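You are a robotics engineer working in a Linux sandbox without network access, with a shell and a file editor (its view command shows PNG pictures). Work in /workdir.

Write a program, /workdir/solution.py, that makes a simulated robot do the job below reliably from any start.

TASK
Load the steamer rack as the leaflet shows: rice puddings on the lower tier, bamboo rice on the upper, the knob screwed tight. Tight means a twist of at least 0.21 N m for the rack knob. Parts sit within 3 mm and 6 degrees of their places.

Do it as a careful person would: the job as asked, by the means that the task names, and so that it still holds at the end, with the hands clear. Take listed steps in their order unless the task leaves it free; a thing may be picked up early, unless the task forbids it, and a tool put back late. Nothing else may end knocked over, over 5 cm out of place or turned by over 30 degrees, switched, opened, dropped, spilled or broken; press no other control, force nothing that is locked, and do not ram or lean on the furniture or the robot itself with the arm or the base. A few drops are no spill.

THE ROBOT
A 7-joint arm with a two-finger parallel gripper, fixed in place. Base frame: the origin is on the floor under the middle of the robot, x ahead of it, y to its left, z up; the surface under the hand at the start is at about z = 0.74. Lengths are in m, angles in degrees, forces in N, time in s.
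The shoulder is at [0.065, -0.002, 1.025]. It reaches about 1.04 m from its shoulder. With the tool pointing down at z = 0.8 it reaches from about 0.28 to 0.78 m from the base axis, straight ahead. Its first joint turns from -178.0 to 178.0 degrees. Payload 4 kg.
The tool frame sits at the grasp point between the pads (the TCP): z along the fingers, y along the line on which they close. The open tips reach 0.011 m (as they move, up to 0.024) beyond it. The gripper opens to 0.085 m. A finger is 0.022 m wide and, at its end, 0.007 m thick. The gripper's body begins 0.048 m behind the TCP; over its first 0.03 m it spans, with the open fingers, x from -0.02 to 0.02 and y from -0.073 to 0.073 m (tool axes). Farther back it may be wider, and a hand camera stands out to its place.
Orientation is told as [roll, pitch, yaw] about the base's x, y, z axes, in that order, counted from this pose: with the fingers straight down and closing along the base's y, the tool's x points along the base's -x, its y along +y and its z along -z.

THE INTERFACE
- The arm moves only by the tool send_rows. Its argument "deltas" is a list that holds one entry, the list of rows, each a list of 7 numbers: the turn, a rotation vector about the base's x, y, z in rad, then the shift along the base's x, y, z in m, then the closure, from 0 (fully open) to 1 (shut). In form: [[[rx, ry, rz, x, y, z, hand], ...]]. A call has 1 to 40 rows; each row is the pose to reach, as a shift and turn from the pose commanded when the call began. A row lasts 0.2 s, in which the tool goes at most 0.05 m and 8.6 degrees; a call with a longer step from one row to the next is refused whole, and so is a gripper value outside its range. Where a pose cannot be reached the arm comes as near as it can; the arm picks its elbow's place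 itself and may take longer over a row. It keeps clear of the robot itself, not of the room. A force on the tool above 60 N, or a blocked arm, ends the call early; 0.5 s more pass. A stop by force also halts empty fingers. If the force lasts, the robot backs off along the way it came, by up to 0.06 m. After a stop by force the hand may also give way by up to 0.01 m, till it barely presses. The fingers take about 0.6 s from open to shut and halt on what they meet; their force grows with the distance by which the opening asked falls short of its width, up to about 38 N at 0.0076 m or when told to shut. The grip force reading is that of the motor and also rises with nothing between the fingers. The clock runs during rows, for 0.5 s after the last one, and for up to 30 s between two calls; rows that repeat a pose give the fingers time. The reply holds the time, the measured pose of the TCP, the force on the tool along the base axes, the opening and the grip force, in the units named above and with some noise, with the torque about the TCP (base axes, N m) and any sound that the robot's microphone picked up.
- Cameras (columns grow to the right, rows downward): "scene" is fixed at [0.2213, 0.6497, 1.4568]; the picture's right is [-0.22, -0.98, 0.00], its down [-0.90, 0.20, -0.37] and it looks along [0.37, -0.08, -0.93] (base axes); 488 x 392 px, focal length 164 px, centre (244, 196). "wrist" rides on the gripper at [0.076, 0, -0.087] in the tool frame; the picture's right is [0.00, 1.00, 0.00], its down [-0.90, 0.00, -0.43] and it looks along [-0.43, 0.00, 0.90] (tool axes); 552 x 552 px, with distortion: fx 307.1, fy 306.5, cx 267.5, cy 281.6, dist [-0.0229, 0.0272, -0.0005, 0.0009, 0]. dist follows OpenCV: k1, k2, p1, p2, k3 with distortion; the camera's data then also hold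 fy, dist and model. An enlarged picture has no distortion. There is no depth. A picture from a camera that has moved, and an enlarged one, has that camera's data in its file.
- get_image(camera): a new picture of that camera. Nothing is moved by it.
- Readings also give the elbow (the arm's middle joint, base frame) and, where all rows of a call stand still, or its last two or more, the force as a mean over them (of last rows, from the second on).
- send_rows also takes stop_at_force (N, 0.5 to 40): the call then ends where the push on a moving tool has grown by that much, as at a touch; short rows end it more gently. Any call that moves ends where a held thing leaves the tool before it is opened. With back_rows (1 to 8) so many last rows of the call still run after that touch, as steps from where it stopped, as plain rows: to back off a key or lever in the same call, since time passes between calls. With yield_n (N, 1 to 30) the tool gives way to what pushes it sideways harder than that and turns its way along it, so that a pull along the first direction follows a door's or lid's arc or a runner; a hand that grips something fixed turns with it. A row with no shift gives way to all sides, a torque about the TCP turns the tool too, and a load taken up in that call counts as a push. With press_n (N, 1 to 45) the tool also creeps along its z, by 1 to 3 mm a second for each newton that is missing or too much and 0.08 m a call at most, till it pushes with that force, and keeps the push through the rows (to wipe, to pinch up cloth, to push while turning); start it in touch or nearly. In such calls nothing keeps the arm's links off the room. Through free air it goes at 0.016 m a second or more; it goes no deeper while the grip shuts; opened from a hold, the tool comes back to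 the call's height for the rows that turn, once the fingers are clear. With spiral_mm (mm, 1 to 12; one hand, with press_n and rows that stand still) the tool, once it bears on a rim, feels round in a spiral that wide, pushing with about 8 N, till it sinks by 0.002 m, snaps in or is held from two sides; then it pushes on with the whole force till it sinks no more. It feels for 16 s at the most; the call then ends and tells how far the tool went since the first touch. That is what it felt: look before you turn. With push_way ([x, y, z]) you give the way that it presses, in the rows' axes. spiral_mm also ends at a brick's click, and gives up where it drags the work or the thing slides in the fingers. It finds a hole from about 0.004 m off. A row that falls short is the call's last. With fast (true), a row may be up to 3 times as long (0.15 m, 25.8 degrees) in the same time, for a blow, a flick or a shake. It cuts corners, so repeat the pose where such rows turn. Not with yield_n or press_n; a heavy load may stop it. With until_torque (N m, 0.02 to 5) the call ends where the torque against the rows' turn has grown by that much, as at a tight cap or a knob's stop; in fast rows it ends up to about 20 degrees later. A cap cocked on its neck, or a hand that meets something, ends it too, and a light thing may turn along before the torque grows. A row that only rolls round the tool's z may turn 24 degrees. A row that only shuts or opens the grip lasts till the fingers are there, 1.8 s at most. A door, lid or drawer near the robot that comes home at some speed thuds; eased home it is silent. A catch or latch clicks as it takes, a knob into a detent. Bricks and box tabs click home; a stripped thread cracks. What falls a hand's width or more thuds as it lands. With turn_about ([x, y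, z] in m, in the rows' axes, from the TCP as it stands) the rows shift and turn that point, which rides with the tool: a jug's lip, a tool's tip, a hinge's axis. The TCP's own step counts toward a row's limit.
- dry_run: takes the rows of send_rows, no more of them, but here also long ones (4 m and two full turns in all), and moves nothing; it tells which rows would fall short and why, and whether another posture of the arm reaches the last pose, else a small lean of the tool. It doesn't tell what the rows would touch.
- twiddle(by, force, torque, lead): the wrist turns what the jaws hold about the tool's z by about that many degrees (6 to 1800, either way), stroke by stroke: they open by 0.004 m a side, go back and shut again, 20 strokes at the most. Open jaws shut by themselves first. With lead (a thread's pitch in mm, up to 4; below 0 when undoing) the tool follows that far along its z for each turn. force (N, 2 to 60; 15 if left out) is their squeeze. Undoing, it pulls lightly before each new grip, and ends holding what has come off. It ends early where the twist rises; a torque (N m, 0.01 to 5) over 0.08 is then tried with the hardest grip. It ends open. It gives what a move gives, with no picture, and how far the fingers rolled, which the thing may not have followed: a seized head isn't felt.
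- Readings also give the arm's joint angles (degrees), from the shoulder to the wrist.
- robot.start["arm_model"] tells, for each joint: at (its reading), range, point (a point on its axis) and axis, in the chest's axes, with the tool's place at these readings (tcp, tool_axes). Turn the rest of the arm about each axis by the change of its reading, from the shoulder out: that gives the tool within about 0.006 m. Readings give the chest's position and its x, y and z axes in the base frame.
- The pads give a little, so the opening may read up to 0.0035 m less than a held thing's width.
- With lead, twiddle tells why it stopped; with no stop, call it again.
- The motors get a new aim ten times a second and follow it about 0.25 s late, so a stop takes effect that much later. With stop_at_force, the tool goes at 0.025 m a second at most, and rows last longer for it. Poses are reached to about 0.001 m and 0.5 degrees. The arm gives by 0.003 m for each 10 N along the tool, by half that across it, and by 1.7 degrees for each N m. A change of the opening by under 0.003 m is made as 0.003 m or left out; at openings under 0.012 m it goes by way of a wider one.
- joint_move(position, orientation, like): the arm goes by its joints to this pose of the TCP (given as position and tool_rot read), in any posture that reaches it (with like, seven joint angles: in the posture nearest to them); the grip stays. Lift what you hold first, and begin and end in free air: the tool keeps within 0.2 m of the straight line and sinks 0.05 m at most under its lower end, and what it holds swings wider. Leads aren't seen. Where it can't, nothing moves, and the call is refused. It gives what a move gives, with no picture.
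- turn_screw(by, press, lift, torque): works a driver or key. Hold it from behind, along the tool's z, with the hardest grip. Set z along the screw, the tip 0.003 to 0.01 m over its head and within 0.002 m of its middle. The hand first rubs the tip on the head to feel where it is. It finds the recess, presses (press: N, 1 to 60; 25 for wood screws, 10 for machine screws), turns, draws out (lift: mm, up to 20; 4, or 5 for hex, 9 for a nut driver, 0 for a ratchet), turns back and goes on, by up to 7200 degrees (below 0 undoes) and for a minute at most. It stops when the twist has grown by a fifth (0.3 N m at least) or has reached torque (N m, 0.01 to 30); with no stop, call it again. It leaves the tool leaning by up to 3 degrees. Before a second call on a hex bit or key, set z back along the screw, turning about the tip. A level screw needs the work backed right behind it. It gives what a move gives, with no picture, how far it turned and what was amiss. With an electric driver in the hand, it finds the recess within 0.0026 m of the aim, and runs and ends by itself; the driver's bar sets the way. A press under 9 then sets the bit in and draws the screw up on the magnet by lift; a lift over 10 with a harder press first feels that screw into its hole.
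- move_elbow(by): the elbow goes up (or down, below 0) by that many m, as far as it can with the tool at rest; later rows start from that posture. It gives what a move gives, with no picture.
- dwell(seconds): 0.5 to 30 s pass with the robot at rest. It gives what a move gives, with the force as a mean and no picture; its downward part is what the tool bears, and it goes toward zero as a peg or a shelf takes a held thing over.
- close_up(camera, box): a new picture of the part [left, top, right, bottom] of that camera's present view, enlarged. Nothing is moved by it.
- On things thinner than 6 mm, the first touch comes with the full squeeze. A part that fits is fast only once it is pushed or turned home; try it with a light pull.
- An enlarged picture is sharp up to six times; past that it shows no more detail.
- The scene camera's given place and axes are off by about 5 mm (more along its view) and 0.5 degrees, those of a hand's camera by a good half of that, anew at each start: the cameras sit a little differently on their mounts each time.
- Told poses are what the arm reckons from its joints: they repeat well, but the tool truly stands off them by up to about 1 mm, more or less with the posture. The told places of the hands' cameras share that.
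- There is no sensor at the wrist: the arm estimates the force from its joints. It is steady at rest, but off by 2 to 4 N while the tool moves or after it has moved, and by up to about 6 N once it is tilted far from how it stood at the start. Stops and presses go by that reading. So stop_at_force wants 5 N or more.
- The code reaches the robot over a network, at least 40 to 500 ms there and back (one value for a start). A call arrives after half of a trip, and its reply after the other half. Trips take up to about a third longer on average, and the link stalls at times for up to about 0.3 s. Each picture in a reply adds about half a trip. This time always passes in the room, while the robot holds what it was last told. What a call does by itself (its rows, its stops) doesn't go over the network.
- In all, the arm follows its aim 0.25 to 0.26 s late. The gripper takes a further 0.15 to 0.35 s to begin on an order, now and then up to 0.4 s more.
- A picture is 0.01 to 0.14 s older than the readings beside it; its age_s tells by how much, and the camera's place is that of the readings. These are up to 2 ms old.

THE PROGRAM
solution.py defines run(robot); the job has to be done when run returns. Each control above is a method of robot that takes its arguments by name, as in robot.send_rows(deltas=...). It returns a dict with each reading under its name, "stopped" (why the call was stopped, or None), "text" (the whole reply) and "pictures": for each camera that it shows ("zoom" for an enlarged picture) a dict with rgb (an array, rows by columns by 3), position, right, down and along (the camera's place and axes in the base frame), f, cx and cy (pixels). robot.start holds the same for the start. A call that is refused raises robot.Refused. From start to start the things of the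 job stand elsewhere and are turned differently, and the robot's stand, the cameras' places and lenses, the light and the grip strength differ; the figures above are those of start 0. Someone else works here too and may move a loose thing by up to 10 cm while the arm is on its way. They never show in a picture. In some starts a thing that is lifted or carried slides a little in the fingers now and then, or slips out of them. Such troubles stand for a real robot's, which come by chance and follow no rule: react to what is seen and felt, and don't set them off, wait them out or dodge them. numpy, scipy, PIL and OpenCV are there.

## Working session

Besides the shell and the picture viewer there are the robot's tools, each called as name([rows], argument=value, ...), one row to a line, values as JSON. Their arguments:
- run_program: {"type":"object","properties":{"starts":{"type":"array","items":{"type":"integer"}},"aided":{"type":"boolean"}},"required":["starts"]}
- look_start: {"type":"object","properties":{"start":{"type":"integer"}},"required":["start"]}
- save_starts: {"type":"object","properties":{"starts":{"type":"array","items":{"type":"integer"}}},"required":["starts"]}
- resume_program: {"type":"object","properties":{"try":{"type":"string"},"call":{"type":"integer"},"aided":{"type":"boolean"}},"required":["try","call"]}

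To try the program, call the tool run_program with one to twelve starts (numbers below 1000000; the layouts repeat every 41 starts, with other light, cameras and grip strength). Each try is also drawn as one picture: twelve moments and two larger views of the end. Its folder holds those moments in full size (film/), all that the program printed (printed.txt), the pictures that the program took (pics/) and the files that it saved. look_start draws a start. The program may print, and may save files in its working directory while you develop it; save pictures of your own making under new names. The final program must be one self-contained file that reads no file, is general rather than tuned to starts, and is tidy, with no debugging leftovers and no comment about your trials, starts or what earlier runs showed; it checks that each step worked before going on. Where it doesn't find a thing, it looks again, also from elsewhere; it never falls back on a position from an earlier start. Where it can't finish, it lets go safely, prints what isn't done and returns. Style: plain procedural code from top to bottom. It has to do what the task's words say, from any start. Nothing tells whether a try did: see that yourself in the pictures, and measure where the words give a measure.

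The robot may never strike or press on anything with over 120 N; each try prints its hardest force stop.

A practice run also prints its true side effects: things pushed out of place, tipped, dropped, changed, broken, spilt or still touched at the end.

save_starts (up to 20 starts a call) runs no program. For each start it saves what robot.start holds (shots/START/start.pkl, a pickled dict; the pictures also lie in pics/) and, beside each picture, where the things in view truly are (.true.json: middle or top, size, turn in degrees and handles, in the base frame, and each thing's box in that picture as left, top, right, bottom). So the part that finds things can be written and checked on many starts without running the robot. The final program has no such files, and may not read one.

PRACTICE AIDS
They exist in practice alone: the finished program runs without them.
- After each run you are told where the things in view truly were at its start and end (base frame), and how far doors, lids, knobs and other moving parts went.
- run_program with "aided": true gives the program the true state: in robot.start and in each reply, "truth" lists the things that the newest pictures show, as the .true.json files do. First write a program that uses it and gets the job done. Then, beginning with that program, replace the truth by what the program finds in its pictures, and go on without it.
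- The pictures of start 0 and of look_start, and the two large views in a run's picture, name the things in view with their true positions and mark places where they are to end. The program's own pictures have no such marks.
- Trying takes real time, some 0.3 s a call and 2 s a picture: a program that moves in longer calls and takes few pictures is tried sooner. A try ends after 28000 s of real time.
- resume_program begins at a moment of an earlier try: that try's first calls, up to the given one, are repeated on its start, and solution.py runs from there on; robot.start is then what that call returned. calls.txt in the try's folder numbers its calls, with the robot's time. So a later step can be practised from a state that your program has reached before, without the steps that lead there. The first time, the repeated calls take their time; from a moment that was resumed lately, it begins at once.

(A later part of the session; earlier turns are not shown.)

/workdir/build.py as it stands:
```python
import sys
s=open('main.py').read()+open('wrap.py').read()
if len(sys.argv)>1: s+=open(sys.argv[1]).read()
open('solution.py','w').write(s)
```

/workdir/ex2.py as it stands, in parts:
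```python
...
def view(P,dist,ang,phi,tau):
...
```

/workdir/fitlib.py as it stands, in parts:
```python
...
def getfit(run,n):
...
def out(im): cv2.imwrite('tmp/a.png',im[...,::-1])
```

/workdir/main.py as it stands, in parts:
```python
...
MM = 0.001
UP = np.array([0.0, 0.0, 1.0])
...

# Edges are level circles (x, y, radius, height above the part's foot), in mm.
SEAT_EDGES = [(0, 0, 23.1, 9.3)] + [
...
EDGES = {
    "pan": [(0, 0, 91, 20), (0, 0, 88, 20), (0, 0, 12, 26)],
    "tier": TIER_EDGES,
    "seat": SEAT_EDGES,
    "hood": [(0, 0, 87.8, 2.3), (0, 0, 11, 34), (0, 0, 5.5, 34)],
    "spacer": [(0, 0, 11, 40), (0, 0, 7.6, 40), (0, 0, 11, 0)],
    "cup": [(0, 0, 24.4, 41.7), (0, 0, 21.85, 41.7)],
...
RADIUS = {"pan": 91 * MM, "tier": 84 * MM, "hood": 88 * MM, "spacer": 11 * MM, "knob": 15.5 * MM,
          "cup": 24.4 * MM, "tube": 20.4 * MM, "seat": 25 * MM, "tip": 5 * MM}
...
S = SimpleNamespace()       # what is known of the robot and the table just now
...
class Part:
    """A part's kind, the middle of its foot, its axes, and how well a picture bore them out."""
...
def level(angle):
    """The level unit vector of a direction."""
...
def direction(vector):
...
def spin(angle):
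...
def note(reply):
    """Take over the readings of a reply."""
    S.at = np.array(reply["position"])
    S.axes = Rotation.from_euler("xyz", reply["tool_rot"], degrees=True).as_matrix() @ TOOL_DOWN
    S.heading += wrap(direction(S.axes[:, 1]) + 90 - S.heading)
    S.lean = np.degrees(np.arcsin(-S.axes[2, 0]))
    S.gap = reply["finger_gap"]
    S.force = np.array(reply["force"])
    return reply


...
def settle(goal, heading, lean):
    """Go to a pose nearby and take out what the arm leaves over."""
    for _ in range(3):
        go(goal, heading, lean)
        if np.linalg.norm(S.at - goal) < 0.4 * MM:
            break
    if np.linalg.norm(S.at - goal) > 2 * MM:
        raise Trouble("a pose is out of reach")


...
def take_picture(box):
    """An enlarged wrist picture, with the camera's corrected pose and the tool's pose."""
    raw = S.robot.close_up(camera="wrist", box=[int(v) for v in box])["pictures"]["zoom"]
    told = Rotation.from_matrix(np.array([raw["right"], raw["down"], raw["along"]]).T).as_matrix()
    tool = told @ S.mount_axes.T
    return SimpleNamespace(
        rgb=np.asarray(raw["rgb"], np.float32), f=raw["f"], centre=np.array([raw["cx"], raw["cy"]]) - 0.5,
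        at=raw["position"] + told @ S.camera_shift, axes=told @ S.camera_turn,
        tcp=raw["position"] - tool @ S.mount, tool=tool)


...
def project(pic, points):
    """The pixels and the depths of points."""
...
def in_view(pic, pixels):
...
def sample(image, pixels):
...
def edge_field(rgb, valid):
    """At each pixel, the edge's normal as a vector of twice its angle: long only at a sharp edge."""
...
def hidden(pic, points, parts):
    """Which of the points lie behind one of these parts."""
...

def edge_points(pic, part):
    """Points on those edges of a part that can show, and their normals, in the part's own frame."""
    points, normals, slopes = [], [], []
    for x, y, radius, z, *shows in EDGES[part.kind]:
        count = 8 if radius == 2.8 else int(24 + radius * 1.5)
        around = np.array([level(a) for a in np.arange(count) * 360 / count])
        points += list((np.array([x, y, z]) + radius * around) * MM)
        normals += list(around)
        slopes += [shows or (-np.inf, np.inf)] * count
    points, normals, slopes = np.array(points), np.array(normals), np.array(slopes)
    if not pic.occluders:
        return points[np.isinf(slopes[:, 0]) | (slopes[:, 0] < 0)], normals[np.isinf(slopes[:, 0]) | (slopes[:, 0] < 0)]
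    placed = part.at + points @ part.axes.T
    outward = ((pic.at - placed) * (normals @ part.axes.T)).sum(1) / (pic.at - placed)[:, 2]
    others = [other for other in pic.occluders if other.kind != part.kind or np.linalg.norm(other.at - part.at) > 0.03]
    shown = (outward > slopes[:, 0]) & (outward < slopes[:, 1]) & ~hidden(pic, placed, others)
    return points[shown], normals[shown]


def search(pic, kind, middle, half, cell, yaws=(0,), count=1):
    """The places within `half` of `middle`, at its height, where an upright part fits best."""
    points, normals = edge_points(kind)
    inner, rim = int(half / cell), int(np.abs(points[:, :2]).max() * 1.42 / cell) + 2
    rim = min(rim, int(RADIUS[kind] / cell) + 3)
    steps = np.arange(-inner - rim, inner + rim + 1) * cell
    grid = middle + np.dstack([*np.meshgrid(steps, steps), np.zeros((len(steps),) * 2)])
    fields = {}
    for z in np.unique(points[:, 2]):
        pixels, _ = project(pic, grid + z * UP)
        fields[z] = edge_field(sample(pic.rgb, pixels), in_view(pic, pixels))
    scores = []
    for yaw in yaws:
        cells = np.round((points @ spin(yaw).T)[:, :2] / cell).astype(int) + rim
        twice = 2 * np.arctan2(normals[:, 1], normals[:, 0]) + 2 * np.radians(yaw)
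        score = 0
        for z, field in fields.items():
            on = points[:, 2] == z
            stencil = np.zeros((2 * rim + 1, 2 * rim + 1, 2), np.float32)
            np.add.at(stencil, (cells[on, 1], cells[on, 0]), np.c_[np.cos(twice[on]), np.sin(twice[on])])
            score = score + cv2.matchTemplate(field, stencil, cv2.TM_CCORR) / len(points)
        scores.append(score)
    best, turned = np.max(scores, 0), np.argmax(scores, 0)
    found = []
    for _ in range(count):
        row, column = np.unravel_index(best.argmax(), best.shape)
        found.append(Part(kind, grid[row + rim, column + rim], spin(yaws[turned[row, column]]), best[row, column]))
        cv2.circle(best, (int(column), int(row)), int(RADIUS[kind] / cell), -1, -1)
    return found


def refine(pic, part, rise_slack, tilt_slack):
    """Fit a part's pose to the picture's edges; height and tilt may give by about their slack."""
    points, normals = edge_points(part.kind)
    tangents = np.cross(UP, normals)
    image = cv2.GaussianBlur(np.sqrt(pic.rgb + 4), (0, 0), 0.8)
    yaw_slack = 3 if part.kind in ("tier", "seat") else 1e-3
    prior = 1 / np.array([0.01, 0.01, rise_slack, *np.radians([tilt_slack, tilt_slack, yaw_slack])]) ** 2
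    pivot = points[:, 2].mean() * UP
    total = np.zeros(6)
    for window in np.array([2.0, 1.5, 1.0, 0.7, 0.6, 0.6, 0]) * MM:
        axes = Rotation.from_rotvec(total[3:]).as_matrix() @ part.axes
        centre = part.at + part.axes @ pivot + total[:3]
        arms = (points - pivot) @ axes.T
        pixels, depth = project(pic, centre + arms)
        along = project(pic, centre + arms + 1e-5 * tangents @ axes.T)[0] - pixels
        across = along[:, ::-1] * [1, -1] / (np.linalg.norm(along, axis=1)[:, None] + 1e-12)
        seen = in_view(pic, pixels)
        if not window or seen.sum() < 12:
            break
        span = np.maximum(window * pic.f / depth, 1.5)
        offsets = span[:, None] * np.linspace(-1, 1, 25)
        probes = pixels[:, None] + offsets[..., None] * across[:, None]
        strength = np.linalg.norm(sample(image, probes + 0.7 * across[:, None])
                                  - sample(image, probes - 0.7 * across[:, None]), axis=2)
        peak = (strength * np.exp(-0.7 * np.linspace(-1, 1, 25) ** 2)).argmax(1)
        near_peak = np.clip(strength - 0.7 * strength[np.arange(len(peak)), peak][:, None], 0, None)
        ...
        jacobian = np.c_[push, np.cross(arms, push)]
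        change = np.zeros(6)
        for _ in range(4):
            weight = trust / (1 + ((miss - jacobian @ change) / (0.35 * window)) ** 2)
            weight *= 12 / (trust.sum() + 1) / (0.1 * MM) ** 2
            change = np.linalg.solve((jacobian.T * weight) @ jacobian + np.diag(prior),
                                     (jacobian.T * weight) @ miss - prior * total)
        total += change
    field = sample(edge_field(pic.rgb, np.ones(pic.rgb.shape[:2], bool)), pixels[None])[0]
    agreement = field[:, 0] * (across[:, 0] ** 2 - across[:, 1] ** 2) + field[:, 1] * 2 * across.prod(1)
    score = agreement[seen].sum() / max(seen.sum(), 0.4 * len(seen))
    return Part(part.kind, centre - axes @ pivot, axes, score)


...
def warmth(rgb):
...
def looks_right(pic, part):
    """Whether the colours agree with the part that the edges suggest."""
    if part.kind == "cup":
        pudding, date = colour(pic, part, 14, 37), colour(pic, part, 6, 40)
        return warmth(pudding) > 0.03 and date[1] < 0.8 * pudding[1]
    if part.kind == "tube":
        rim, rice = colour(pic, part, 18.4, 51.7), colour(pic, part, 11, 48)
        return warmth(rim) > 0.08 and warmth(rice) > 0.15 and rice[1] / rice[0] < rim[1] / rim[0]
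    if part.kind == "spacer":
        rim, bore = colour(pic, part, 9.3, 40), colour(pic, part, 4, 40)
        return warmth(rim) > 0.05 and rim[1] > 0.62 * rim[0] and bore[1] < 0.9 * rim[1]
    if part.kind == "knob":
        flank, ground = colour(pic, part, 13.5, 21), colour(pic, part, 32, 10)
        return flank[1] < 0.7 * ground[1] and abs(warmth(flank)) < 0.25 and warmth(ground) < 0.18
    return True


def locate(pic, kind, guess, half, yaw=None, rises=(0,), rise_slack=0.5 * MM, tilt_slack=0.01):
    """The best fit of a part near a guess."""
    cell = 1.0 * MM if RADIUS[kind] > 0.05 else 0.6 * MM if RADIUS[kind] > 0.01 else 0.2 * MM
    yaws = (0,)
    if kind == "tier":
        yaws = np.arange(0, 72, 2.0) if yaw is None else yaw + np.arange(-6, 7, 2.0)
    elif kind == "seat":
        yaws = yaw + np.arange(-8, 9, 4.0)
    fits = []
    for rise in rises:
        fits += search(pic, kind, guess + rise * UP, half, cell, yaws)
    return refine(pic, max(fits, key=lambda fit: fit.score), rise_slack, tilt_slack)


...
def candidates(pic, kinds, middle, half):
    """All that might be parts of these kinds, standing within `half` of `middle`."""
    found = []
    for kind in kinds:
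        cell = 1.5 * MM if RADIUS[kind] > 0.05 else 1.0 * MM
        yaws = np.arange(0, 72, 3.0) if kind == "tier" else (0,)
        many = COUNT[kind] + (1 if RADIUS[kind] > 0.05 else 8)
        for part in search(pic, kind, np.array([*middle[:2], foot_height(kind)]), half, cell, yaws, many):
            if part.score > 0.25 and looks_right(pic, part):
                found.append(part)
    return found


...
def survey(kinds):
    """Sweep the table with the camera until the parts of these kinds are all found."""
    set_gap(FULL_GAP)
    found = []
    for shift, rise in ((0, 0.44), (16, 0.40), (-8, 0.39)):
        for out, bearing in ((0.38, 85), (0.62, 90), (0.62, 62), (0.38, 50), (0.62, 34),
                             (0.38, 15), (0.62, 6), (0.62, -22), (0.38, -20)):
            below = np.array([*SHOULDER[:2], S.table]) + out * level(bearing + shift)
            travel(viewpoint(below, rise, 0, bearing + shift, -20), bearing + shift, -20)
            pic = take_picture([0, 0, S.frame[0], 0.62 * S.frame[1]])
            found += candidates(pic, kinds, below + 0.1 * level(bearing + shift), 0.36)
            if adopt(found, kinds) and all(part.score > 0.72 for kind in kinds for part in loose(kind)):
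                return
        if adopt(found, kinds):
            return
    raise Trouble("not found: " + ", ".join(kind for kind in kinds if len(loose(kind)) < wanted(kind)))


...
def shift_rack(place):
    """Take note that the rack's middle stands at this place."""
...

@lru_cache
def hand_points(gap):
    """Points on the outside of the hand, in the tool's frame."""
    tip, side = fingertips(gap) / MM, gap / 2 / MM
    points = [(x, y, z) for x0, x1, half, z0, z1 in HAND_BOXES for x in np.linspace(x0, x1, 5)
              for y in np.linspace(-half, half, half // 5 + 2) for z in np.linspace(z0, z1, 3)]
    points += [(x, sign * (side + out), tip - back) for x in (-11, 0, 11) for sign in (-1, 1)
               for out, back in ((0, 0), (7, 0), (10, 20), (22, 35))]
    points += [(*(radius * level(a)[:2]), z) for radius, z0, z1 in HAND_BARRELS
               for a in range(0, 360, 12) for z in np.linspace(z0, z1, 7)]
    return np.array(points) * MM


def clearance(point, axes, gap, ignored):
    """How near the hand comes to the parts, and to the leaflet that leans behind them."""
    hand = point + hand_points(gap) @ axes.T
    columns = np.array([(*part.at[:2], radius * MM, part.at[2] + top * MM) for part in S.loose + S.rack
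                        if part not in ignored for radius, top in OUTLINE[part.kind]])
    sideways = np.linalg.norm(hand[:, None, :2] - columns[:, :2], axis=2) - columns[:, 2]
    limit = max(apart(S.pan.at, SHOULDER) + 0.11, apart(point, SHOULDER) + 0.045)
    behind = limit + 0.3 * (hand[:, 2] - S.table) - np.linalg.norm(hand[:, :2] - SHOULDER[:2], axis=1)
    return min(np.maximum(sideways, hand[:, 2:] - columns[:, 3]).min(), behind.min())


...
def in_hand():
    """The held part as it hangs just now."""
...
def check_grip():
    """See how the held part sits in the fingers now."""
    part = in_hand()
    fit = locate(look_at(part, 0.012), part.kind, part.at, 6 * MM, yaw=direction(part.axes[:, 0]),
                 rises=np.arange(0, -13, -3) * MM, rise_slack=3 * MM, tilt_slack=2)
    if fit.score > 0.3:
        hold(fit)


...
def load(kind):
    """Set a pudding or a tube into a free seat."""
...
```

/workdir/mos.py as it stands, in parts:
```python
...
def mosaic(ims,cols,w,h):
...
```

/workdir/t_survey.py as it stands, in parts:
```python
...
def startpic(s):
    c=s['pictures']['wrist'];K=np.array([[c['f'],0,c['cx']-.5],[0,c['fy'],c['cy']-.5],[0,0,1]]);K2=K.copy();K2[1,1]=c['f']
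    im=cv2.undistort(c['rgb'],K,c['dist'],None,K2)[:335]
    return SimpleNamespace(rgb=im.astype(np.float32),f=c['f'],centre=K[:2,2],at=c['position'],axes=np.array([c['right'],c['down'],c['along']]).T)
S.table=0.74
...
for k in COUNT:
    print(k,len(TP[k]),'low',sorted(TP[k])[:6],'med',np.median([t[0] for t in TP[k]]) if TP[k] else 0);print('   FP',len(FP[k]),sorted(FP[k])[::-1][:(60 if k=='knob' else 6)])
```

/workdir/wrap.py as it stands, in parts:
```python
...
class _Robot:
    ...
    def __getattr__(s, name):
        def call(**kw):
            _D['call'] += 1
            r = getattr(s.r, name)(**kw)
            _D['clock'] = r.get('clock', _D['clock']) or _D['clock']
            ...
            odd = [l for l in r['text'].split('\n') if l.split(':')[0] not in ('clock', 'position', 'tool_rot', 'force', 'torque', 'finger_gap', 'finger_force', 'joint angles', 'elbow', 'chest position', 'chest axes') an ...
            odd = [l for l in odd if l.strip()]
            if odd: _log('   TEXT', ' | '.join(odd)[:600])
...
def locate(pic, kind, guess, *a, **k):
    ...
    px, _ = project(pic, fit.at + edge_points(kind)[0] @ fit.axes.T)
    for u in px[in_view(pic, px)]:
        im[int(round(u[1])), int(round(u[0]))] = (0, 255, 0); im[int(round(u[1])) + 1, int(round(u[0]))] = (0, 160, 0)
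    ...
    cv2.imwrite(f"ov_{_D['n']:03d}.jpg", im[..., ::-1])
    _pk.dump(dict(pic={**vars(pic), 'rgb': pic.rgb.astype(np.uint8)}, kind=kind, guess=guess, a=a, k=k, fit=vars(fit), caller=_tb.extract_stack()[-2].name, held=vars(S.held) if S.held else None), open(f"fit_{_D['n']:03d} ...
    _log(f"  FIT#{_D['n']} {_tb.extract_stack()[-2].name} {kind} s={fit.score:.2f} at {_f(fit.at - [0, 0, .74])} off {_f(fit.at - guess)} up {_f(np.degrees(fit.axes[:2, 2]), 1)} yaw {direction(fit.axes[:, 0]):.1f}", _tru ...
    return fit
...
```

View /workdir/tmp/a.png

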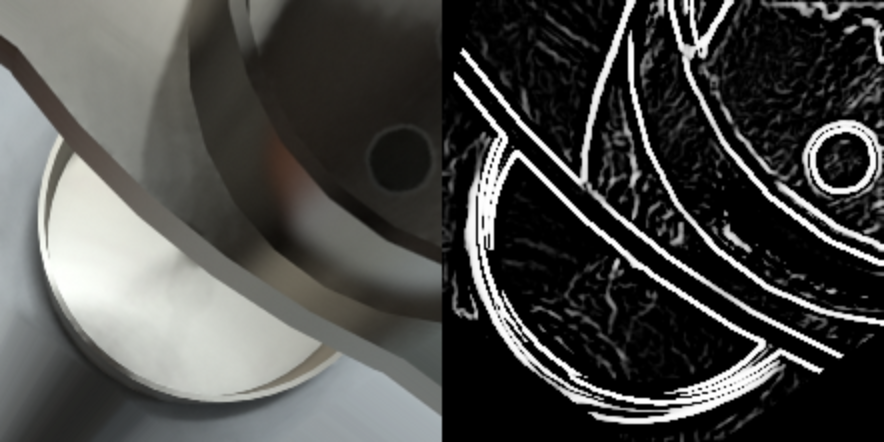

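```bash
cd /workdir && python - <<'EOF'
s=open('main.py').read()
a=s.index('def edge_points(');b=s.index('def search(')
s=s[:a]+'''@lru_cache
def edge_points(kind):
    """Points on a part's edges, their outward normals, and the slopes between which they show."""
    points, normals, slopes = [], [], []
    for x, y, radius, z, *shows in EDGES[kind]:
        count = 8 if radius == 2.8 else int(24 + radius * 1.5)
        normals += [level(a) for a in np.arange(count) * 360 / count]
        points += [(np.array([x, y, z]) + radius * normal) * MM for normal in normals[-count:]]
        slopes += [shows or (-np.inf, np.inf)] * count
    return np.array(points), np.array(normals), np.array(slopes)


def shown(pic, part):
    """Which of a part's edge points a picture can show."""
    points, normals, slopes = edge_points(part.kind)
    placed = part.at + points @ part.axes.T
    outward = ((pic.at - placed) * (normals @ part.axes.T)).sum(1) / (pic.at - placed)[:, 2]
    others = [other for other in pic.scene if other.kind != part.kind or np.linalg.norm(other.at - part.at) > 0.035]
    return ((outward > slopes[:, 0]) & (outward < slopes[:, 1])
            & in_view(pic, project(pic, placed)[0]) & ~hidden(pic, placed, others))


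'''+s[b:]
s=s.replace('''    points, normals = edge_points(kind)
    inner, rim = int(half / cell), int(np.abs(points[:, :2]).max() * 1.42 / cell) + 2
    rim = min(rim, int(RADIUS[kind] / cell) + 3)
''','''    points, normals, _ = edge_points(kind)
    inner, rim = int(half / cell), int(RADIUS[kind] / cell) + 4
''')
s=s.replace('''        score = 0
        for z, field in fields.items():
            on = points[:, 2] == z
''','''        used = shown(pic, Part(kind, middle, spin(yaw))) if half < 0.05 else np.ones(len(points), bool)
        score = 0
        for z, field in fields.items():
            on = used & (points[:, 2] == z)
''')
s=s.replace("cv2.TM_CCORR) / len(points)","cv2.TM_CCORR) / max(used.sum(), 0.2 * len(used))")
s=s.replace('''    points, normals = edge_points(part.kind)
    tangents''','''    points, normals, _ = edge_points(part.kind)
    tangents''')
s=s.replace('''        seen = in_view(pic, pixels)
        if not window''','''        seen = shown(pic, Part(part.kind, centre - axes @ pivot, axes))
        if not window''')
s=s.replace('''    field = sample(edge_field(pic.rgb, np.ones(pic.rgb.shape[:2], bool)), pixels[None])[0]
    agreement = field[:, 0] * (across[:, 0] ** 2 - across[:, 1] ** 2) + field[:, 1] * 2 * across.prod(1)
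    score = agreement[seen].sum() / max(seen.sum(), 0.4 * len(seen))
''','''    field = edge_field(pic.rgb, np.ones(pic.rgb.shape[:2], bool))
    slack = np.maximum(0.3 * MM * pic.f / depth, 0.7)[:, None] * np.linspace(-1, 1, 5)
    twice = np.c_[across[:, 0] ** 2 - across[:, 1] ** 2, 2 * across.prod(1)]
    agreement = (sample(field, pixels[:, None] + slack[..., None] * across[:, None]) * twice[:, None]).sum(2).max(1)
    score = agreement[seen].sum() / max(seen.sum(), 0.2 * len(seen))
''')
s=s.replace('''"pan": [(0, 0, 91, 20), (0, 0, 88, 20), (0, 0, 12, 26)],''','''"pan": [(0, 0, 91, 20), (0, 0, 88, 20), (0, 0, 12, 26), (0, 0, 83.2, 2.5, -np.inf, 0.25)],''')
s=s.replace('''(0, 0, 7.6, 40), (0, 0, 11, 0)],''','''(0, 0, 7.6, 40), (0, 0, 11, 0, 0, np.inf)],''')
s=s.replace('''# Edges are level circles (x, y, radius, height above the part's foot), in mm.''','''# Edges are level circles (x, y, radius, height above the part's foot), in mm. One that a wall may
# hide also has the least and the greatest outward slope of the lines of sight along which it shows.''')
s=s.replace('''        at=raw["position"] + told @ S.camera_shift, axes=told @ S.camera_turn,
        tcp=raw["position"] - tool @ S.mount, tool=tool)''','''        at=raw["position"] + told @ S.camera_shift, axes=told @ S.camera_turn,
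        scene=S.rack + ([in_hand()] if S.held else []))''')
s=s.replace('''    tool = told @ S.mount_axes.T
''','')
s=s.replace('''with the camera's corrected pose and the tool's pose."""''','''with the camera's corrected pose and the parts that may block its view."""''')
open('main.py','w').write(s)
s=open('wrap.py').read()
s=s.replace("""    for u in px[in_view(pic, px)]:""","""    for u in px[shown(pic, fit)]:""")
s=s.replace("'rgb': pic.rgb.astype(np.uint8)}","'rgb': pic.rgb.astype(np.uint8), 'scene': [vars(p) for p in pic.scene]}")
s=s.replace("            odd = [l for l in odd if l.strip()]","            odd = [l for l in odd if l.strip() and not l.startswith(('joints allow', 'mean force'))]")
open('wrap.py','w').write(s)
s=open('fitlib.py').read()
s=s.replace("    return r\n","    r['pic'].scene=[Part(**p) for p in getattr(r['pic'],'scene',[])]\n    return r\n",1)
open('fitlib.py','w').write(s)
s=open('t_survey.py').read()
s=s.replace("return SimpleNamespace(rgb","return SimpleNamespace(scene=[],rgb").replace("(60 if k=='knob' else 6)","(45 if k=='knob' else 6)")
open('t_survey.py','w').write(s)
EOF
python - <<'EOF'
from fitlib import *
for n in (1,2,3,4,7):
    r=getfit(11,n);f=locate(r['pic'],r['kind'],r['guess'],*r['a'],**r['k']);print(n,np.round(1000*(f.at-r['fit']['at']),2),f.score)
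for n in (8,9,10):
    r=getfit(11,n);pic=r['pic'];pic.scene=[Part('tier',np.array([.5257+.0082,.2142-.0038,.988]),np.eye(3))]
    pic.scene[0].at=np.array([*(pic.at[:2]-0.1225*level(192.0-13.5-45+0)[:2]*0),0.988]);h=direction(pic.axes[:,1]*-1)
    pic.scene[0].at[:2]=pic.at[:2]+0.1225*level(direction(pic.axes[:,2]))[:2]
    for d in ([0,0,0],[.01,-.01,0],[.05,0,0],[0,.06,0],[-.04,.03,0],[-.08,0,0]):
        g=locate(pic,'pan',r['guess']+d,0.02);print(n,d,np.round(g.at*1000,1),round(g.score,2),shown(pic,g).mean().round(2))
EOF
python t_survey.py
```

```text
1 [0. 0. 0.] 0.918216667849325
2 [0. 0. 0.] 0.9265425824335513
3 [0. 0. 0.] 0.941121886162381
4 [0. 0. 0.] 0.9580904691034164
7 [0. 0. 0.] 0.8665541222572039
8 [0, 0, 0] [588.9 132.  740.8] 0.4 0.43
8 [0.01, -0.01, 0] [593.6 127.4 741.1] 0.84 0.39
8 [0.05, 0, 0] [619.6 124.5 740.5] 0.07 0.33
8 [0, 0.06, 0] [578.7 166.1 740.3] 0.08 0.36
8 [-0.04, 0.03, 0] [560.1 150.8 740.5] 0.09 0.43
8 [-0.08, 0, 0] [517.4 111.  740. ] 0.05 0.24
9 [0, 0, 0] [588.9 133.1 740.8] 0.39 0.4
9 [0.01, -0.01, 0] [594.  128.3 741.1] 0.84 0.37
9 [0.05, 0, 0] [619.1 125.6 741.1] 0.07 0.31
9 [0, 0.06, 0] [578.  170.4 740.4] 0.09 0.33
9 [-0.04, 0.03, 0] [566.2 143.  740.5] 0.07 0.41
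9 [-0.08, 0, 0] [515.4 116.  741. ] 0.07 0.23
10 [0, 0, 0] [588.6 133.3 740.4] 0.38 0.4
10 [0.01, -0.01, 0] [593.7 128.3 741.1] 0.84 0.37
10 [0.05, 0, 0] [619.  125.4 740.8] 0.09 0.31
10 [0, 0.06, 0] [577.1 170.8 740.4] 0.08 0.33
10 [-0.04, 0.03, 0] [569.3 145.7 740.6] 0.08 0.4
10 [-0.08, 0, 0] [515.  116.6 741.4] 0.08 0.23
tier 15 low [(0.67, 15), (0.74, 5), (0.74, 8), (0.77, 3), (0.78, 30), (0.78, 32)] med 0.79
   FP 0 []
pan 6 low [(0.66, 18), (0.66, 27), (0.68, 6), (0.71, 9), (0.71, 26), (0.71, 28)] med 0.6950000000000001
   FP 41 [(0.41, 30, 'tier'), (0.39, 13, 'tier'), (0.38, 0, 'tier'), (0.37, 22, 'tier'), (0.36, 22, 'hood'), (0.36, 12, 'tier')]
hood 0 low [] med 0
   FP 55 [(0.74, 26, 'pan'), (0.72, 9, 'pan'), (0.69, 18, 'pan'), (0.66, 28, 'pan'), (0.64, 27, 'pan'), (0.61, 36, 'pan')]
cup 74 low [(0.5, 27), (0.58, 16), (0.64, 28), (0.65, 2), (0.66, 38), (0.67, 37)] med 0.79
   FP 11 [(0.41, 37, 'tube'), (0.4, 28, 'tube'), (0.37, 38, 'tube'), (0.36, 26, 'tier'), (0.35, 27, 'tier'), (0.33, 11, 'tube')]
tube 68 low [(0.64, 9), (0.65, 9), (0.67, 37), (0.68, 28), (0.71, 39), (0.73, 37)] med 0.91
   FP 59 [(0.75, 38, 'cup'), (0.73, 38, 'cup'), (0.73, 25, 'cup'), (0.71, 39, 'cup'), (0.71, 38, 'cup'), (0.71, 27, 'cup')]
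spacer 44 low [(0, 6), (0, 18), (0, 36), (0.59, 7), (0.6, 38), (0.63, 39)] med 0.735
   FP 101 [(0.5, 33, 'cup'), (0.5, 28, 'cup'), (0.46, 26, 'cup'), (0.46, 25, 'cup'), (0.44, 27, 'cup'), (0.43, 13, 'cup')]
knob 0 low [] med 0
   FP 42 [(0.97, 35), (0.95, 9), (0.94, 6), (0.87, 31), (0.87, 18), (0.87, 8), (0.85, 33), (0.85, 4), (0.83, 28), (0.83, 16), (0.83, 12), (0.81, 0), (0.8, 38), (0.8, 26), (0.79, 13), (0.79, 3), (0.77, 15), (0.75, 32), (0.74, 27), (0.72, 30), (0.72, 20), (0.69, 10), (0.67, 11), (0.65, 26), (0.6, 9), (0.5, 33, 'tube'), (0.5, 27, 'tier'), (0.48, 33, 'tube'), (0.45, 33, 'tube'), (0.45, 26, 'pan'), (0.44, 39, 'spacer'), (0.41, 37), (0.4, 40), (0.4, 14, 'pan'), (0.38, 40), (0.37, 25, 'tube'), (0.37, 23, 'tube'), (0.37, 17, 'tube'), (0.36, 17, 'tube'), (0.36, 14, 'tube'), (0.34, 40), (0.34, 14, 'tube')]
```

```bash
cd /workdir && python - <<'EOF'
s=open('main.py').read()
s=s.replace("def search(pic, kind, middle, half, cell, yaws=(0,), count=1):","def search(pic, kind, middle, half, cell, yaws, count, spacing):")
s=s.replace("int(RADIUS[kind] / cell), -1, -1)","int(spacing / cell), -1, -1)")
s=s.replace("half, cell, yaws, many):","half, cell, yaws,\n                           many, RADIUS[kind]):")
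s=s.replace('''    cell = 1.0 * MM if RADIUS[kind] > 0.05 else 0.6 * MM if RADIUS[kind] > 0.01 else 0.2 * MM
''','''    cell = 0.8 * MM if RADIUS[kind] > 0.05 else 0.5 * MM if RADIUS[kind] > 0.01 else 0.2 * MM
''')
s=s.replace('''        fits += search(pic, kind, guess + rise * UP, half, cell, yaws)
    return refine(pic, max(fits, key=lambda fit: fit.score), rise_slack, tilt_slack)''','''        fits += search(pic, kind, guess + rise * UP, half, cell, yaws, 4, 4 * cell)
    fits = [refine(pic, fit, rise_slack, tilt_slack) for fit in sorted(fits, key=lambda fit: -fit.score)[:4]]
    return max(fits, key=lambda fit: fit.score)''')
s=s.replace("part.score > 0.72","part.score > 0.65")
open('main.py','w').write(s)
EOF
python - <<'EOF'
from fitlib import *
import time
for n in (1,2,7):
    t=time.time();r=getfit(11,n);f=locate(r['pic'],r['kind'],r['guess'],*r['a'],**r['k']);print(n,np.round(1000*(f.at-r['fit']['at']),2),f.score,time.time()-t)
rng=np.random.default_rng(0)
for n in (8,9,10):
    r=getfit(11,n);pic=r['pic'];pic.scene=[Part('tier',np.array([0,0,.988]),np.eye(3))]
    pic.scene[0].at[:2]=pic.at[:2]+0.1225*level(direction(pic.axes[:,2]))[:2]
    t=time.time()
    print([(*np.round(g.at[:2]*1000,1).tolist(),round(g.score,2)) for g in [locate(pic,'pan',r['guess']+[*rng.uniform(-.01,.01,2),0],0.02) for _ in range(6)]],(time.time()-t)/6)
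from lay import truth
ims=[]
for i in (6,18,36):
    s=pickle.load(open(f'shots/{i}/start.pkl','rb'));im=s['pictures']['wrist']['rgb'].copy()
    for t in json.load(open(f'shots/{i}/pics/000_wrist.true.json'))['things'] if (json:=__import__('json')) else 0:
        if 'spacer' in t['name']:
            b=t['box'];c=((b[0]+b[2])//2,(b[1]+b[3])//2);ims.append(cv2.getRectSubPix(im,(80,80),c))
out(mosaic(ims,6,240,240))
EOF
```

```text
1 [-0.    0.    0.01] 0.9183363707330116 1.665241003036499
2 [ 0. -0. -0.] 0.9265441531598734 1.626624345779419
7 [-0. -0.  0.] 0.866572355513386 0.5800480842590332
[(593.6, 127.4, 0.84), (593.6, 127.4, 0.84), (593.6, 127.4, 0.84), (593.6, 127.4, 0.84), (593.6, 127.4, 0.84), (593.6, 127.4, 0.84)] 0.27148886521657306
[(594.0, 128.3, 0.84), (594.0, 128.3, 0.84), (594.0, 128.3, 0.84), (594.0, 128.3, 0.84), (594.0, 128.3, 0.84), (594.0, 128.3, 0.84)] 0.2719072500864665
[(593.7, 128.3, 0.84), (593.7, 128.3, 0.84), (593.7, 128.3, 0.84), (593.7, 128.3, 0.84), (593.7, 128.3, 0.84), (593.7, 128.3, 0.84)] 0.2829900582631429Traceback (most recent call last):
  File "<stdin>", line 17, in <module>
KeyError: 'box'
```

```bash
cd /workdir && python - <<'EOF'
from fitlib import *
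import json
ims=[]
for i in (6,18,36):
    s=pickle.load(open(f'shots/{i}/start.pkl','rb'));im=s['pictures']['wrist']['rgb'].copy()
    for t in json.load(open(f'shots/{i}/pics/000_wrist.true.json'))['things']:
        if 'spacer' in t['name'] and 'box' in t:
            b=t['box'];c=((b[0]+b[2])//2,(b[1]+b[3])//2);ims.append(cv2.getRectSubPix(im,(60,60),c));print(i,t['centre'],b)
out(mosaic(ims,6,200,200))
EOF
python build.py
```

```text
6 [0.296, 0.322, 0.76] [183, 141, 211, 166]
18 [0.316, 0.328, 0.76] [278, 161, 298, 184]
18 [0.331, 0.235, 0.76] [200, 174, 223, 198]
36 [0.337, 0.15, 0.76] [104, 259, 138, 290]
36 [0.245, 0.256, 0.76] [190, 182, 218, 210]
```

View /workdir/tmp/a.png

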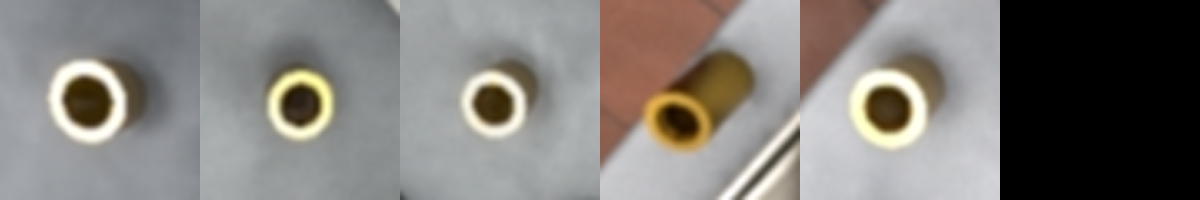

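```bash
cd /workdir && python - <<'EOF'
s=open('main.py').read()
s=s.replace("return warmth(rim) > 0.05 and rim[1] > 0.62 * rim[0] and bore[1] < 0.9 * rim[1]","return (warmth(rim) > 0.05 or warmth(bore) > 0.15) and rim[1] > 0.62 * rim[0] and bore[1] < 0.9 * rim[1]")
s=s.replace("if np.linalg.norm(S.at - goal) < 0.4 * MM:","if np.linalg.norm(S.at - goal) < 0.8 * MM:")
s=s.replace('''        if fit.score > 0.3:
            return shift_rack(fit.at)''','''        if fit.score > 0.5:
            return shift_rack(fit.at)''')
open('main.py','w').write(s)
EOF
python build.py
```

```text
(no output)
```

run_program(starts=[5], aided=true)

```text
start 5: the program ran to its end; ended at 433 s after 225 calls; force stops 0; side effects: none; picture: runs/012_start5/film.png
truly, at the start (base frame, m): steamer pan middle [0.595, 0.128, 0.843], turned -91.0 degrees; steamer tier middle [0.443, 0.3, 0.754], turned -91.0 degrees; rice pudding cup middle [0.41, -0.054, 0.765], turned -89.0 degrees; rice pudding cup middle [0.412, -0.218, 0.765], turned -89.0 degrees; rice pudding cup middle [0.489, -0.135, 0.765], turned -89.0 degrees; rice pudding cup middle [0.567, -0.134, 0.765], turned -89.0 degrees; rice pudding cup middle [0.644, -0.051, 0.765], turned -89.0 degrees; brass spacer middle [0.447, 0.128, 0.76], turned 28.0 degrees; steamer tier middle [0.818, 0.423, 0.754], turned -76.0 degrees; bamboo rice tube middle [0.411, -0.136, 0.77], turned -89.0 degrees; bamboo rice tube middle [0.488, -0.053, 0.77], turned -89.0 degrees; bamboo rice tube middle [0.49, -0.217, 0.77], turned -89.0 degrees; bamboo rice tube middle [0.566, -0.052, 0.77], turned -89.0 degrees; bamboo rice tube middle [0.568, -0.216, 0.77], turned -89.0 degrees; brass spacer middle [0.371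, 0.144, 0.76], turned 103.0 degrees; drip hood middle [0.443, 0.511, 0.757], turned -85.0 degrees
truly, at the end (base frame, m): steamer pan middle [0.594, 0.127, 0.843], turned -91.0 degrees; steamer tier middle [0.593, 0.127, 0.782], turned -156.0 degrees; rice pudding cup middle [0.636, 0.166, 0.792], turned -57.0 degrees; rice pudding cup middle [0.644, 0.099, 0.795], turned -15.0 degrees; rice pudding cup middle [0.571, 0.179, 0.792], turned -71.0 degrees; rice pudding cup middle [0.582, 0.072, 0.792], turned -86.0 degrees; rice pudding cup middle [0.537, 0.121, 0.792], turned -91.0 degrees; brass spacer middle [0.447, 0.128, 0.76], turned 28.0 degrees; steamer tier middle [0.818, 0.423, 0.754], turned -76.0 degrees; bamboo rice tube middle [0.411, -0.136, 0.77], turned -89.0 degrees; bamboo rice tube middle [0.488, -0.053, 0.77], turned -89.0 degrees; bamboo rice tube middle [0.49, -0.217, 0.77], turned -89.0 degrees; bamboo rice tube middle [0.566, -0.052, 0.77], turned -89.0 degrees; bamboo rice tube middle [0.568, -0.216, 0.77], turned -89.0 degrees; brass spacer middle [0.594, 0.127, 0.816], turned 67.0 degrees; drip hood middle [0.443, 0.511, 0.757], turned -85.0 degrees
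^^^^^^^^^^^^^^^^^^^^^^^^^^^^^^^^^^^^^^^^^^^^^^^^^^^^^^^^^^^^^^^^^^^^^^^^
  File "solution.py", line 190, in go
    if move(goal, heading, lean):
       ~~~~^^^^^^^^^^^^^^^^^^^^^
  File "solution.py", line 178, in move
    reply = note(S.robot.send_rows(deltas=[np.array(rows).tolist()], **stops))
                 ~~~~~~~~~~~~~~~~~^^^^^^^^^^^^^^^^^^^^^^^^^^^^^^^^^^^^^^^^^^^
  File "solution.py", line 864, in call
    r = getattr(s.r, name)(**kw)
    return self._answer()
           ~~~~~~~~~~~~^^
Refused: row 1 steps farther than a row can; nothing moved

calls 225 clock 432.9
```

```bash
cd /workdir; grep -n "FIT\|>>\|!!\|TEXT" runs/012_start5/log.txt | cut -d: -f2- | cut -c1-190 | tail -n +10 | head -70; grep -v "^  \|^$" runs/012_start5/log.txt | tail -8 | cut -c1-220
```

```text
[ 50  121.3] >> thread tier
[ 50  121.3] >> pick tier(441.1 301.2 740.4) 185.3 39
[ 55  138.2]   FIT#7 pick tier s=0.86 at (441.8 302.0 0.2) off (0.7 0.7 -0.2) up (0.0 0.0) yaw 34.6 TRUE d=(-1.2 2.0) z0 tilt0 yaw-91.0
[ 62  150.7]   FIT#8 find_pan pan s=0.94 at (593.7 127.9 1.0) off (-0.9 0.1 0.6) up (0.0 0.0) yaw -0.0 TRUE d=(-1.3 -0.1) z0 tilt0 yaw-91.0
[ 63  150.7]   FIT#9 check_grip tier s=0.55 at (535.0 206.9 248.5) off (-0.2 0.1 1.0) up (0.3 0.2) yaw -23.9 TRUE d=(-0.0 0.9) z247 tilt0 yaw-150.0
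[ 63  150.7] >> lower_over_post 126.8 38.9
[ 67  168.6]    TEXT stopped in row 6: the force on the tool changed by as much as was asked; the commanded pose now lies on the row's line, as far along as the tool got
[ 70  171.4]   FIT#10 thread tier s=0.85 at (594.4 127.5 29.0) off (0.7 -0.3 2.6) up (0.1 -0.0) yaw -30.0 TRUE d=(0.4 0.5) z28 tilt0 yaw-156.0
[ 70  171.4] >> load cup
[ 70  171.4] >> pick cup(408.6 -53.8 743.7) 47.2 4
[ 75  183.6]   FIT#11 pick cup s=0.97 at (409.5 -53.0 4.6) off (0.9 0.7 0.9) up (0.0 0.0) yaw -0.0 TRUE d=(-0.5 1.0) z4 tilt0 yaw-89.0
[ 82  195.4]   FIT#12 find_tier tier s=0.92 at (593.5 127.5 28.2) off (-0.2 -0.4 1.8) up (0.1 0.1) yaw -30.0 TRUE d=(-0.5 0.5) z28 tilt0 yaw-156.0
[ 83  195.4]   FIT#13 check_grip cup s=0.86 at (592.6 129.3 227.4) off (-1.9 0.8 -6.1) up (0.9 -0.7) yaw 0.0 TRUE d=(-1.4 1.3) z226 tilt1 yaw-55.0
[ 87  201.2]   FIT#14 find_tier tier s=0.72 at (594.4 127.2 28.9) off (0.9 -0.3 2.4) up (0.2 0.1) yaw -29.9 TRUE d=(0.4 0.2) z28 tilt0 yaw-156.0
[ 88  201.2]   FIT#15 check_grip cup s=0.83 at (636.0 165.1 57.9) off (0.6 -0.5 -1.1) up (0.8 -0.3) yaw 0.0 TRUE d=(-1.0 1.1) z57 tilt1 yaw-54.0
[ 94  209.5]   FIT#16 load cup s=0.88 at (635.9 166.2 29.0) off (-0.8 0.8 0.3) up (2.1 1.8) yaw -0.0 TRUE d=(-2.1 0.2) z27 tilt3 yaw-58.0
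[ 95  211.1] >> load cup
[ 95  211.1] >> pick cup(411.6 -214.8 743.7) -143.4 4
[101  227.4]   FIT#17 pick cup s=0.99 at (411.6 -216.7 4.1) off (-0.0 -1.9 0.4) up (-0.0 0.0) yaw 0.0 TRUE d=(-0.4 1.3) z4 tilt0 yaw-89.0
[108  240.6]   FIT#18 find_tier tier s=0.95 at (593.0 127.7 28.8) off (-1.5 0.4 2.3) up (1.9 1.9) yaw -30.9 TRUE d=(-1.0 0.7) z23 tilt3 yaw-157.0
[109  240.6]   FIT#19 check_grip cup s=0.77 at (593.1 128.6 234.5) off (-0.4 0.9 -0.2) up (-0.1 -0.4) yaw -0.0 TRUE d=(-0.9 0.6) z234 tilt1 yaw-16.0
[113  246.6]   FIT#20 find_tier tier s=0.57 at (590.7 128.9 26.3) off (-2.3 1.2 -0.1) up (2.6 0.6) yaw -32.2 TRUE d=(-3.3 1.9) z23 tilt3 yaw-157.0
[114  246.6]   FIT#21 check_grip cup s=0.80 at (642.8 99.1 59.1) off (0.5 0.7 0.3) up (-0.3 -0.2) yaw -0.0 TRUE d=(-1.2 1.1) z59 tilt0 yaw-15.0
[116  250.4]    TEXT stopped in row 7: the force on the tool changed by as much as was asked; the commanded pose now lies on the row's line, as far along as the tool got
[119  253.0]   FIT#22 load cup s=0.67 at (643.6 103.9 29.0) off (4.6 5.3 2.0) up (6.3 -4.0) yaw 0.2 TRUE d=(-1.4 4.9) z25 tilt15 yaw-16.0
[120  254.5] >> load cup
[120  254.5] >> pick cup(488.6 -134.8 743.7) 134.5 4
[126  270.0]   FIT#23 pick cup s=0.96 at (488.7 -133.9 4.4) off (0.0 0.8 0.7) up (-0.0 0.0) yaw 0.0 TRUE d=(-0.3 1.1) z4 tilt0 yaw-89.0
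[134  283.4]   FIT#24 find_tier tier s=0.95 at (592.4 128.5 28.8) off (1.7 -0.4 2.4) up (2.8 0.5) yaw -30.9 TRUE d=(-1.6 1.5) z23 tilt3 yaw-157.0
[135  283.4]   FIT#25 check_grip cup s=0.81 at (591.6 129.2 235.0) off (-0.0 -0.2 0.1) up (0.1 -0.2) yaw 0.0 TRUE d=(-0.4 1.2) z235 tilt0 yaw-72.0
[139  289.0]   FIT#26 find_tier tier s=0.73 at (592.8 129.1 28.9) off (0.5 0.6 2.5) up (2.8 1.0) yaw -30.6 TRUE d=(-1.2 2.1) z23 tilt3 yaw-157.0
[140  289.0]   FIT#27 check_grip cup s=0.85 at (569.7 180.6 59.4) off (-0.1 0.4 -0.4) up (0.5 -0.0) yaw 0.0 TRUE d=(-1.3 1.6) z59 tilt0 yaw-72.0
[146  297.0]   FIT#28 load cup s=0.90 at (569.8 180.1 31.5) off (-0.5 -1.3 2.4) up (2.8 1.8) yaw -0.0 TRUE d=(-2.2 0.1) z30 tilt3 yaw-72.0
[147  298.5] >> load cup
[147  298.5] >> pick cup(566.6 -133.8 743.7) -142.8 4
[153  318.0]   FIT#29 pick cup s=0.97 at (566.4 -132.8 4.1) off (-0.2 1.0 0.4) up (-0.0 0.0) yaw 0.0 TRUE d=(-0.6 1.2) z4 tilt0 yaw-89.0
[160  330.0]   FIT#30 find_tier tier s=0.96 at (592.6 128.2 29.2) off (-0.2 -0.9 2.7) up (2.5 1.8) yaw -30.5 TRUE d=(-0.4 1.2) z23 tilt3 yaw-156.0
[161  330.0]   FIT#31 check_grip cup s=0.77 at (591.9 130.5 234.5) off (-1.2 1.4 0.3) up (0.3 0.2) yaw -0.0 TRUE d=(-1.1 1.5) z234 tilt0 yaw-88.0
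[167  337.6]   FIT#32 find_tier tier s=0.73 at (592.9 128.2 28.8) off (0.2 0.0 2.3) up (2.5 2.0) yaw -30.9 TRUE d=(-0.1 1.2) z23 tilt3 yaw-156.0
[168  337.6]   FIT#33 check_grip cup s=0.82 at (582.7 70.4 62.5) off (1.3 -2.0 0.5) up (-1.8 3.8) yaw 0.1 TRUE d=(-0.3 -0.6) z60 tilt4 yaw-87.0
[173  344.5]   FIT#34 load cup s=0.93 at (580.3 73.4 31.1) off (-0.0 0.6 -0.3) up (0.1 0.1) yaw -0.0 TRUE d=(-0.7 1.4) z31 tilt0 yaw-86.0
[174  346.1] >> load cup
[174  346.1] >> pick cup(643.1 -50.7 743.7) -141.0 0
[179  353.7]   FIT#35 pick cup s=0.96 at (643.2 -49.8 4.1) off (0.2 1.0 0.4) up (-0.0 -0.0) yaw -0.0 TRUE d=(-0.8 1.2) z4 tilt0 yaw-89.0
[186  364.9]   FIT#36 find_tier tier s=0.96 at (592.3 128.2 28.2) off (-0.6 -0.0 1.7) up (0.1 0.1) yaw -30.3 TRUE d=(-0.7 1.2) z28 tilt0 yaw-156.0
[187  364.9]   FIT#37 check_grip cup s=0.80 at (592.4 130.2 233.6) off (-0.8 0.5 -0.4) up (0.1 0.0) yaw -0.0 TRUE d=(-1.6 1.2) z234 tilt0 yaw-90.0
[191  370.5]   FIT#38 find_tier tier s=0.57 at (592.6 128.0 27.9) off (0.3 -0.2 1.5) up (-0.1 0.4) yaw -30.4 TRUE d=(-0.4 1.0) z28 tilt0 yaw-156.0
[192  370.5]   FIT#39 check_grip cup s=0.80 at (536.0 122.4 59.3) off (0.2 -0.3 0.3) up (0.1 0.0) yaw -0.0 TRUE d=(-1.0 1.4) z59 tilt0 yaw-90.0
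[194  375.4]    TEXT stopped in row 11: the force on the tool changed by as much as was asked; the commanded pose now lies on the row's line, as far along as the tool got
[197  378.0]   FIT#40 load cup s=0.95 at (536.2 122.3 30.9) off (0.4 -0.1 2.0) up (0.0 0.2) yaw -0.0 TRUE d=(-0.8 1.3) z31 tilt0 yaw-91.0
[198  379.5] >> thread spacer
[198  379.5] >> pick spacer(368.5 144.7 740.4) -94.9 39
[203  389.4]   FIT#41 pick spacer s=0.96 at (369.6 144.9 -0.1) off (1.1 0.2 -0.5) up (0.0 0.0) yaw -0.0 TRUE d=(-1.4 0.9) z0 tilt0 yaw103.0
[210  400.5]   FIT#42 find_pan pan s=0.95 at (593.8 129.0 0.8) off (1.3 0.9 0.4) up (-0.0 -0.0) yaw -0.0 TRUE d=(-0.2 2.0) z0 tilt0 yaw-91.0
[211  400.5]   FIT#43 check_grip spacer s=0.81 at (523.2 56.4 235.7) off (-0.6 1.5 -0.4) up (-0.7 -0.2) yaw -0.0 TRUE d=(-0.8 1.4) z236 tilt1 yaw67.0
[211  400.5] >> lower_over_post -133.5 39.1
[217  420.1]    TEXT stopped in row 7: the force on the tool changed by as much as was asked; the commanded pose now lies on the row's line, as far along as the tool got
[220  423.0]   FIT#44 thread spacer s=0.84 at (593.2 128.2 55.4) off (-0.6 -0.7 1.0) up (0.4 0.1) yaw -0.0 TRUE d=(-0.8 1.2) z56 tilt0 yaw67.0
[220  423.0] >> thread tier
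[220  423.0] >> pick tier(815.9 423.6 740.4) 194.3 39
[224  432.9]    TEXT out of reach, approached as far as the arm can: row 3 (row 3: joint 6 at its end (1 is at the shoulder); short by 0.002 m and 3.0 degrees)
[220  423.0] >> pick tier(815.9 423.6 740.4) 194.3 39
[221  424.4] send_rows n=2 d=(0.0 0.0 0.0) h=0.58  -> (588.5 121.2 169.6) err (-0.1 -0.1 -0.3) F (0.3 0.5 0.5) T (-0.25 -0.07 -0.01) gap 34.8/0 j (10 29 18 114 -78 39 -64) 
[222  426.0] send_rows n=5 d=(0.0 0.0 110.8) h=0.58  -> (588.9 121.2 280.8) err (0.4 -0.0 0.4) F (0.1 -0.1 0.2) T (0.00 -0.05 0.14) gap 34.8/0 j (16 18 25 105 -57 47 -91) 
[223  431.7] send_rows n=24 d=(-14.1 50.2 -0.1) h=0.58  -> (574.6 170.7 281.3) err (-0.2 -0.7 0.6) F (-0.1 0.6 -0.1) T (0.09 0.10 0.21) gap 34.8/0 j (-1 60 -31 28 -3 118 -57) 
[224  432.9] send_rows n=24 d=(-18.6 49.2 -0.8) h=0.58  -> (573.6 171.7 280.2) err (17.6 -48.2 -0.3) F (-1.4 0.2 -1.1) T (0.08 -0.20 0.21) gap 34.8/0 j (-1 60 -34 29 -0 117 -56) 
[224  432.9]    TEXT out of reach, approached as far as the arm can: row 3 (row 3: joint 6 at its end (1 is at the shoulder); short by 0.002 m and 3.0 degrees)
[225  432.9] Traceback (most recent call last):
Refused: row 1 steps farther than a row can; nothing moved
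```

View /workdir/runs/012_start5/film.png

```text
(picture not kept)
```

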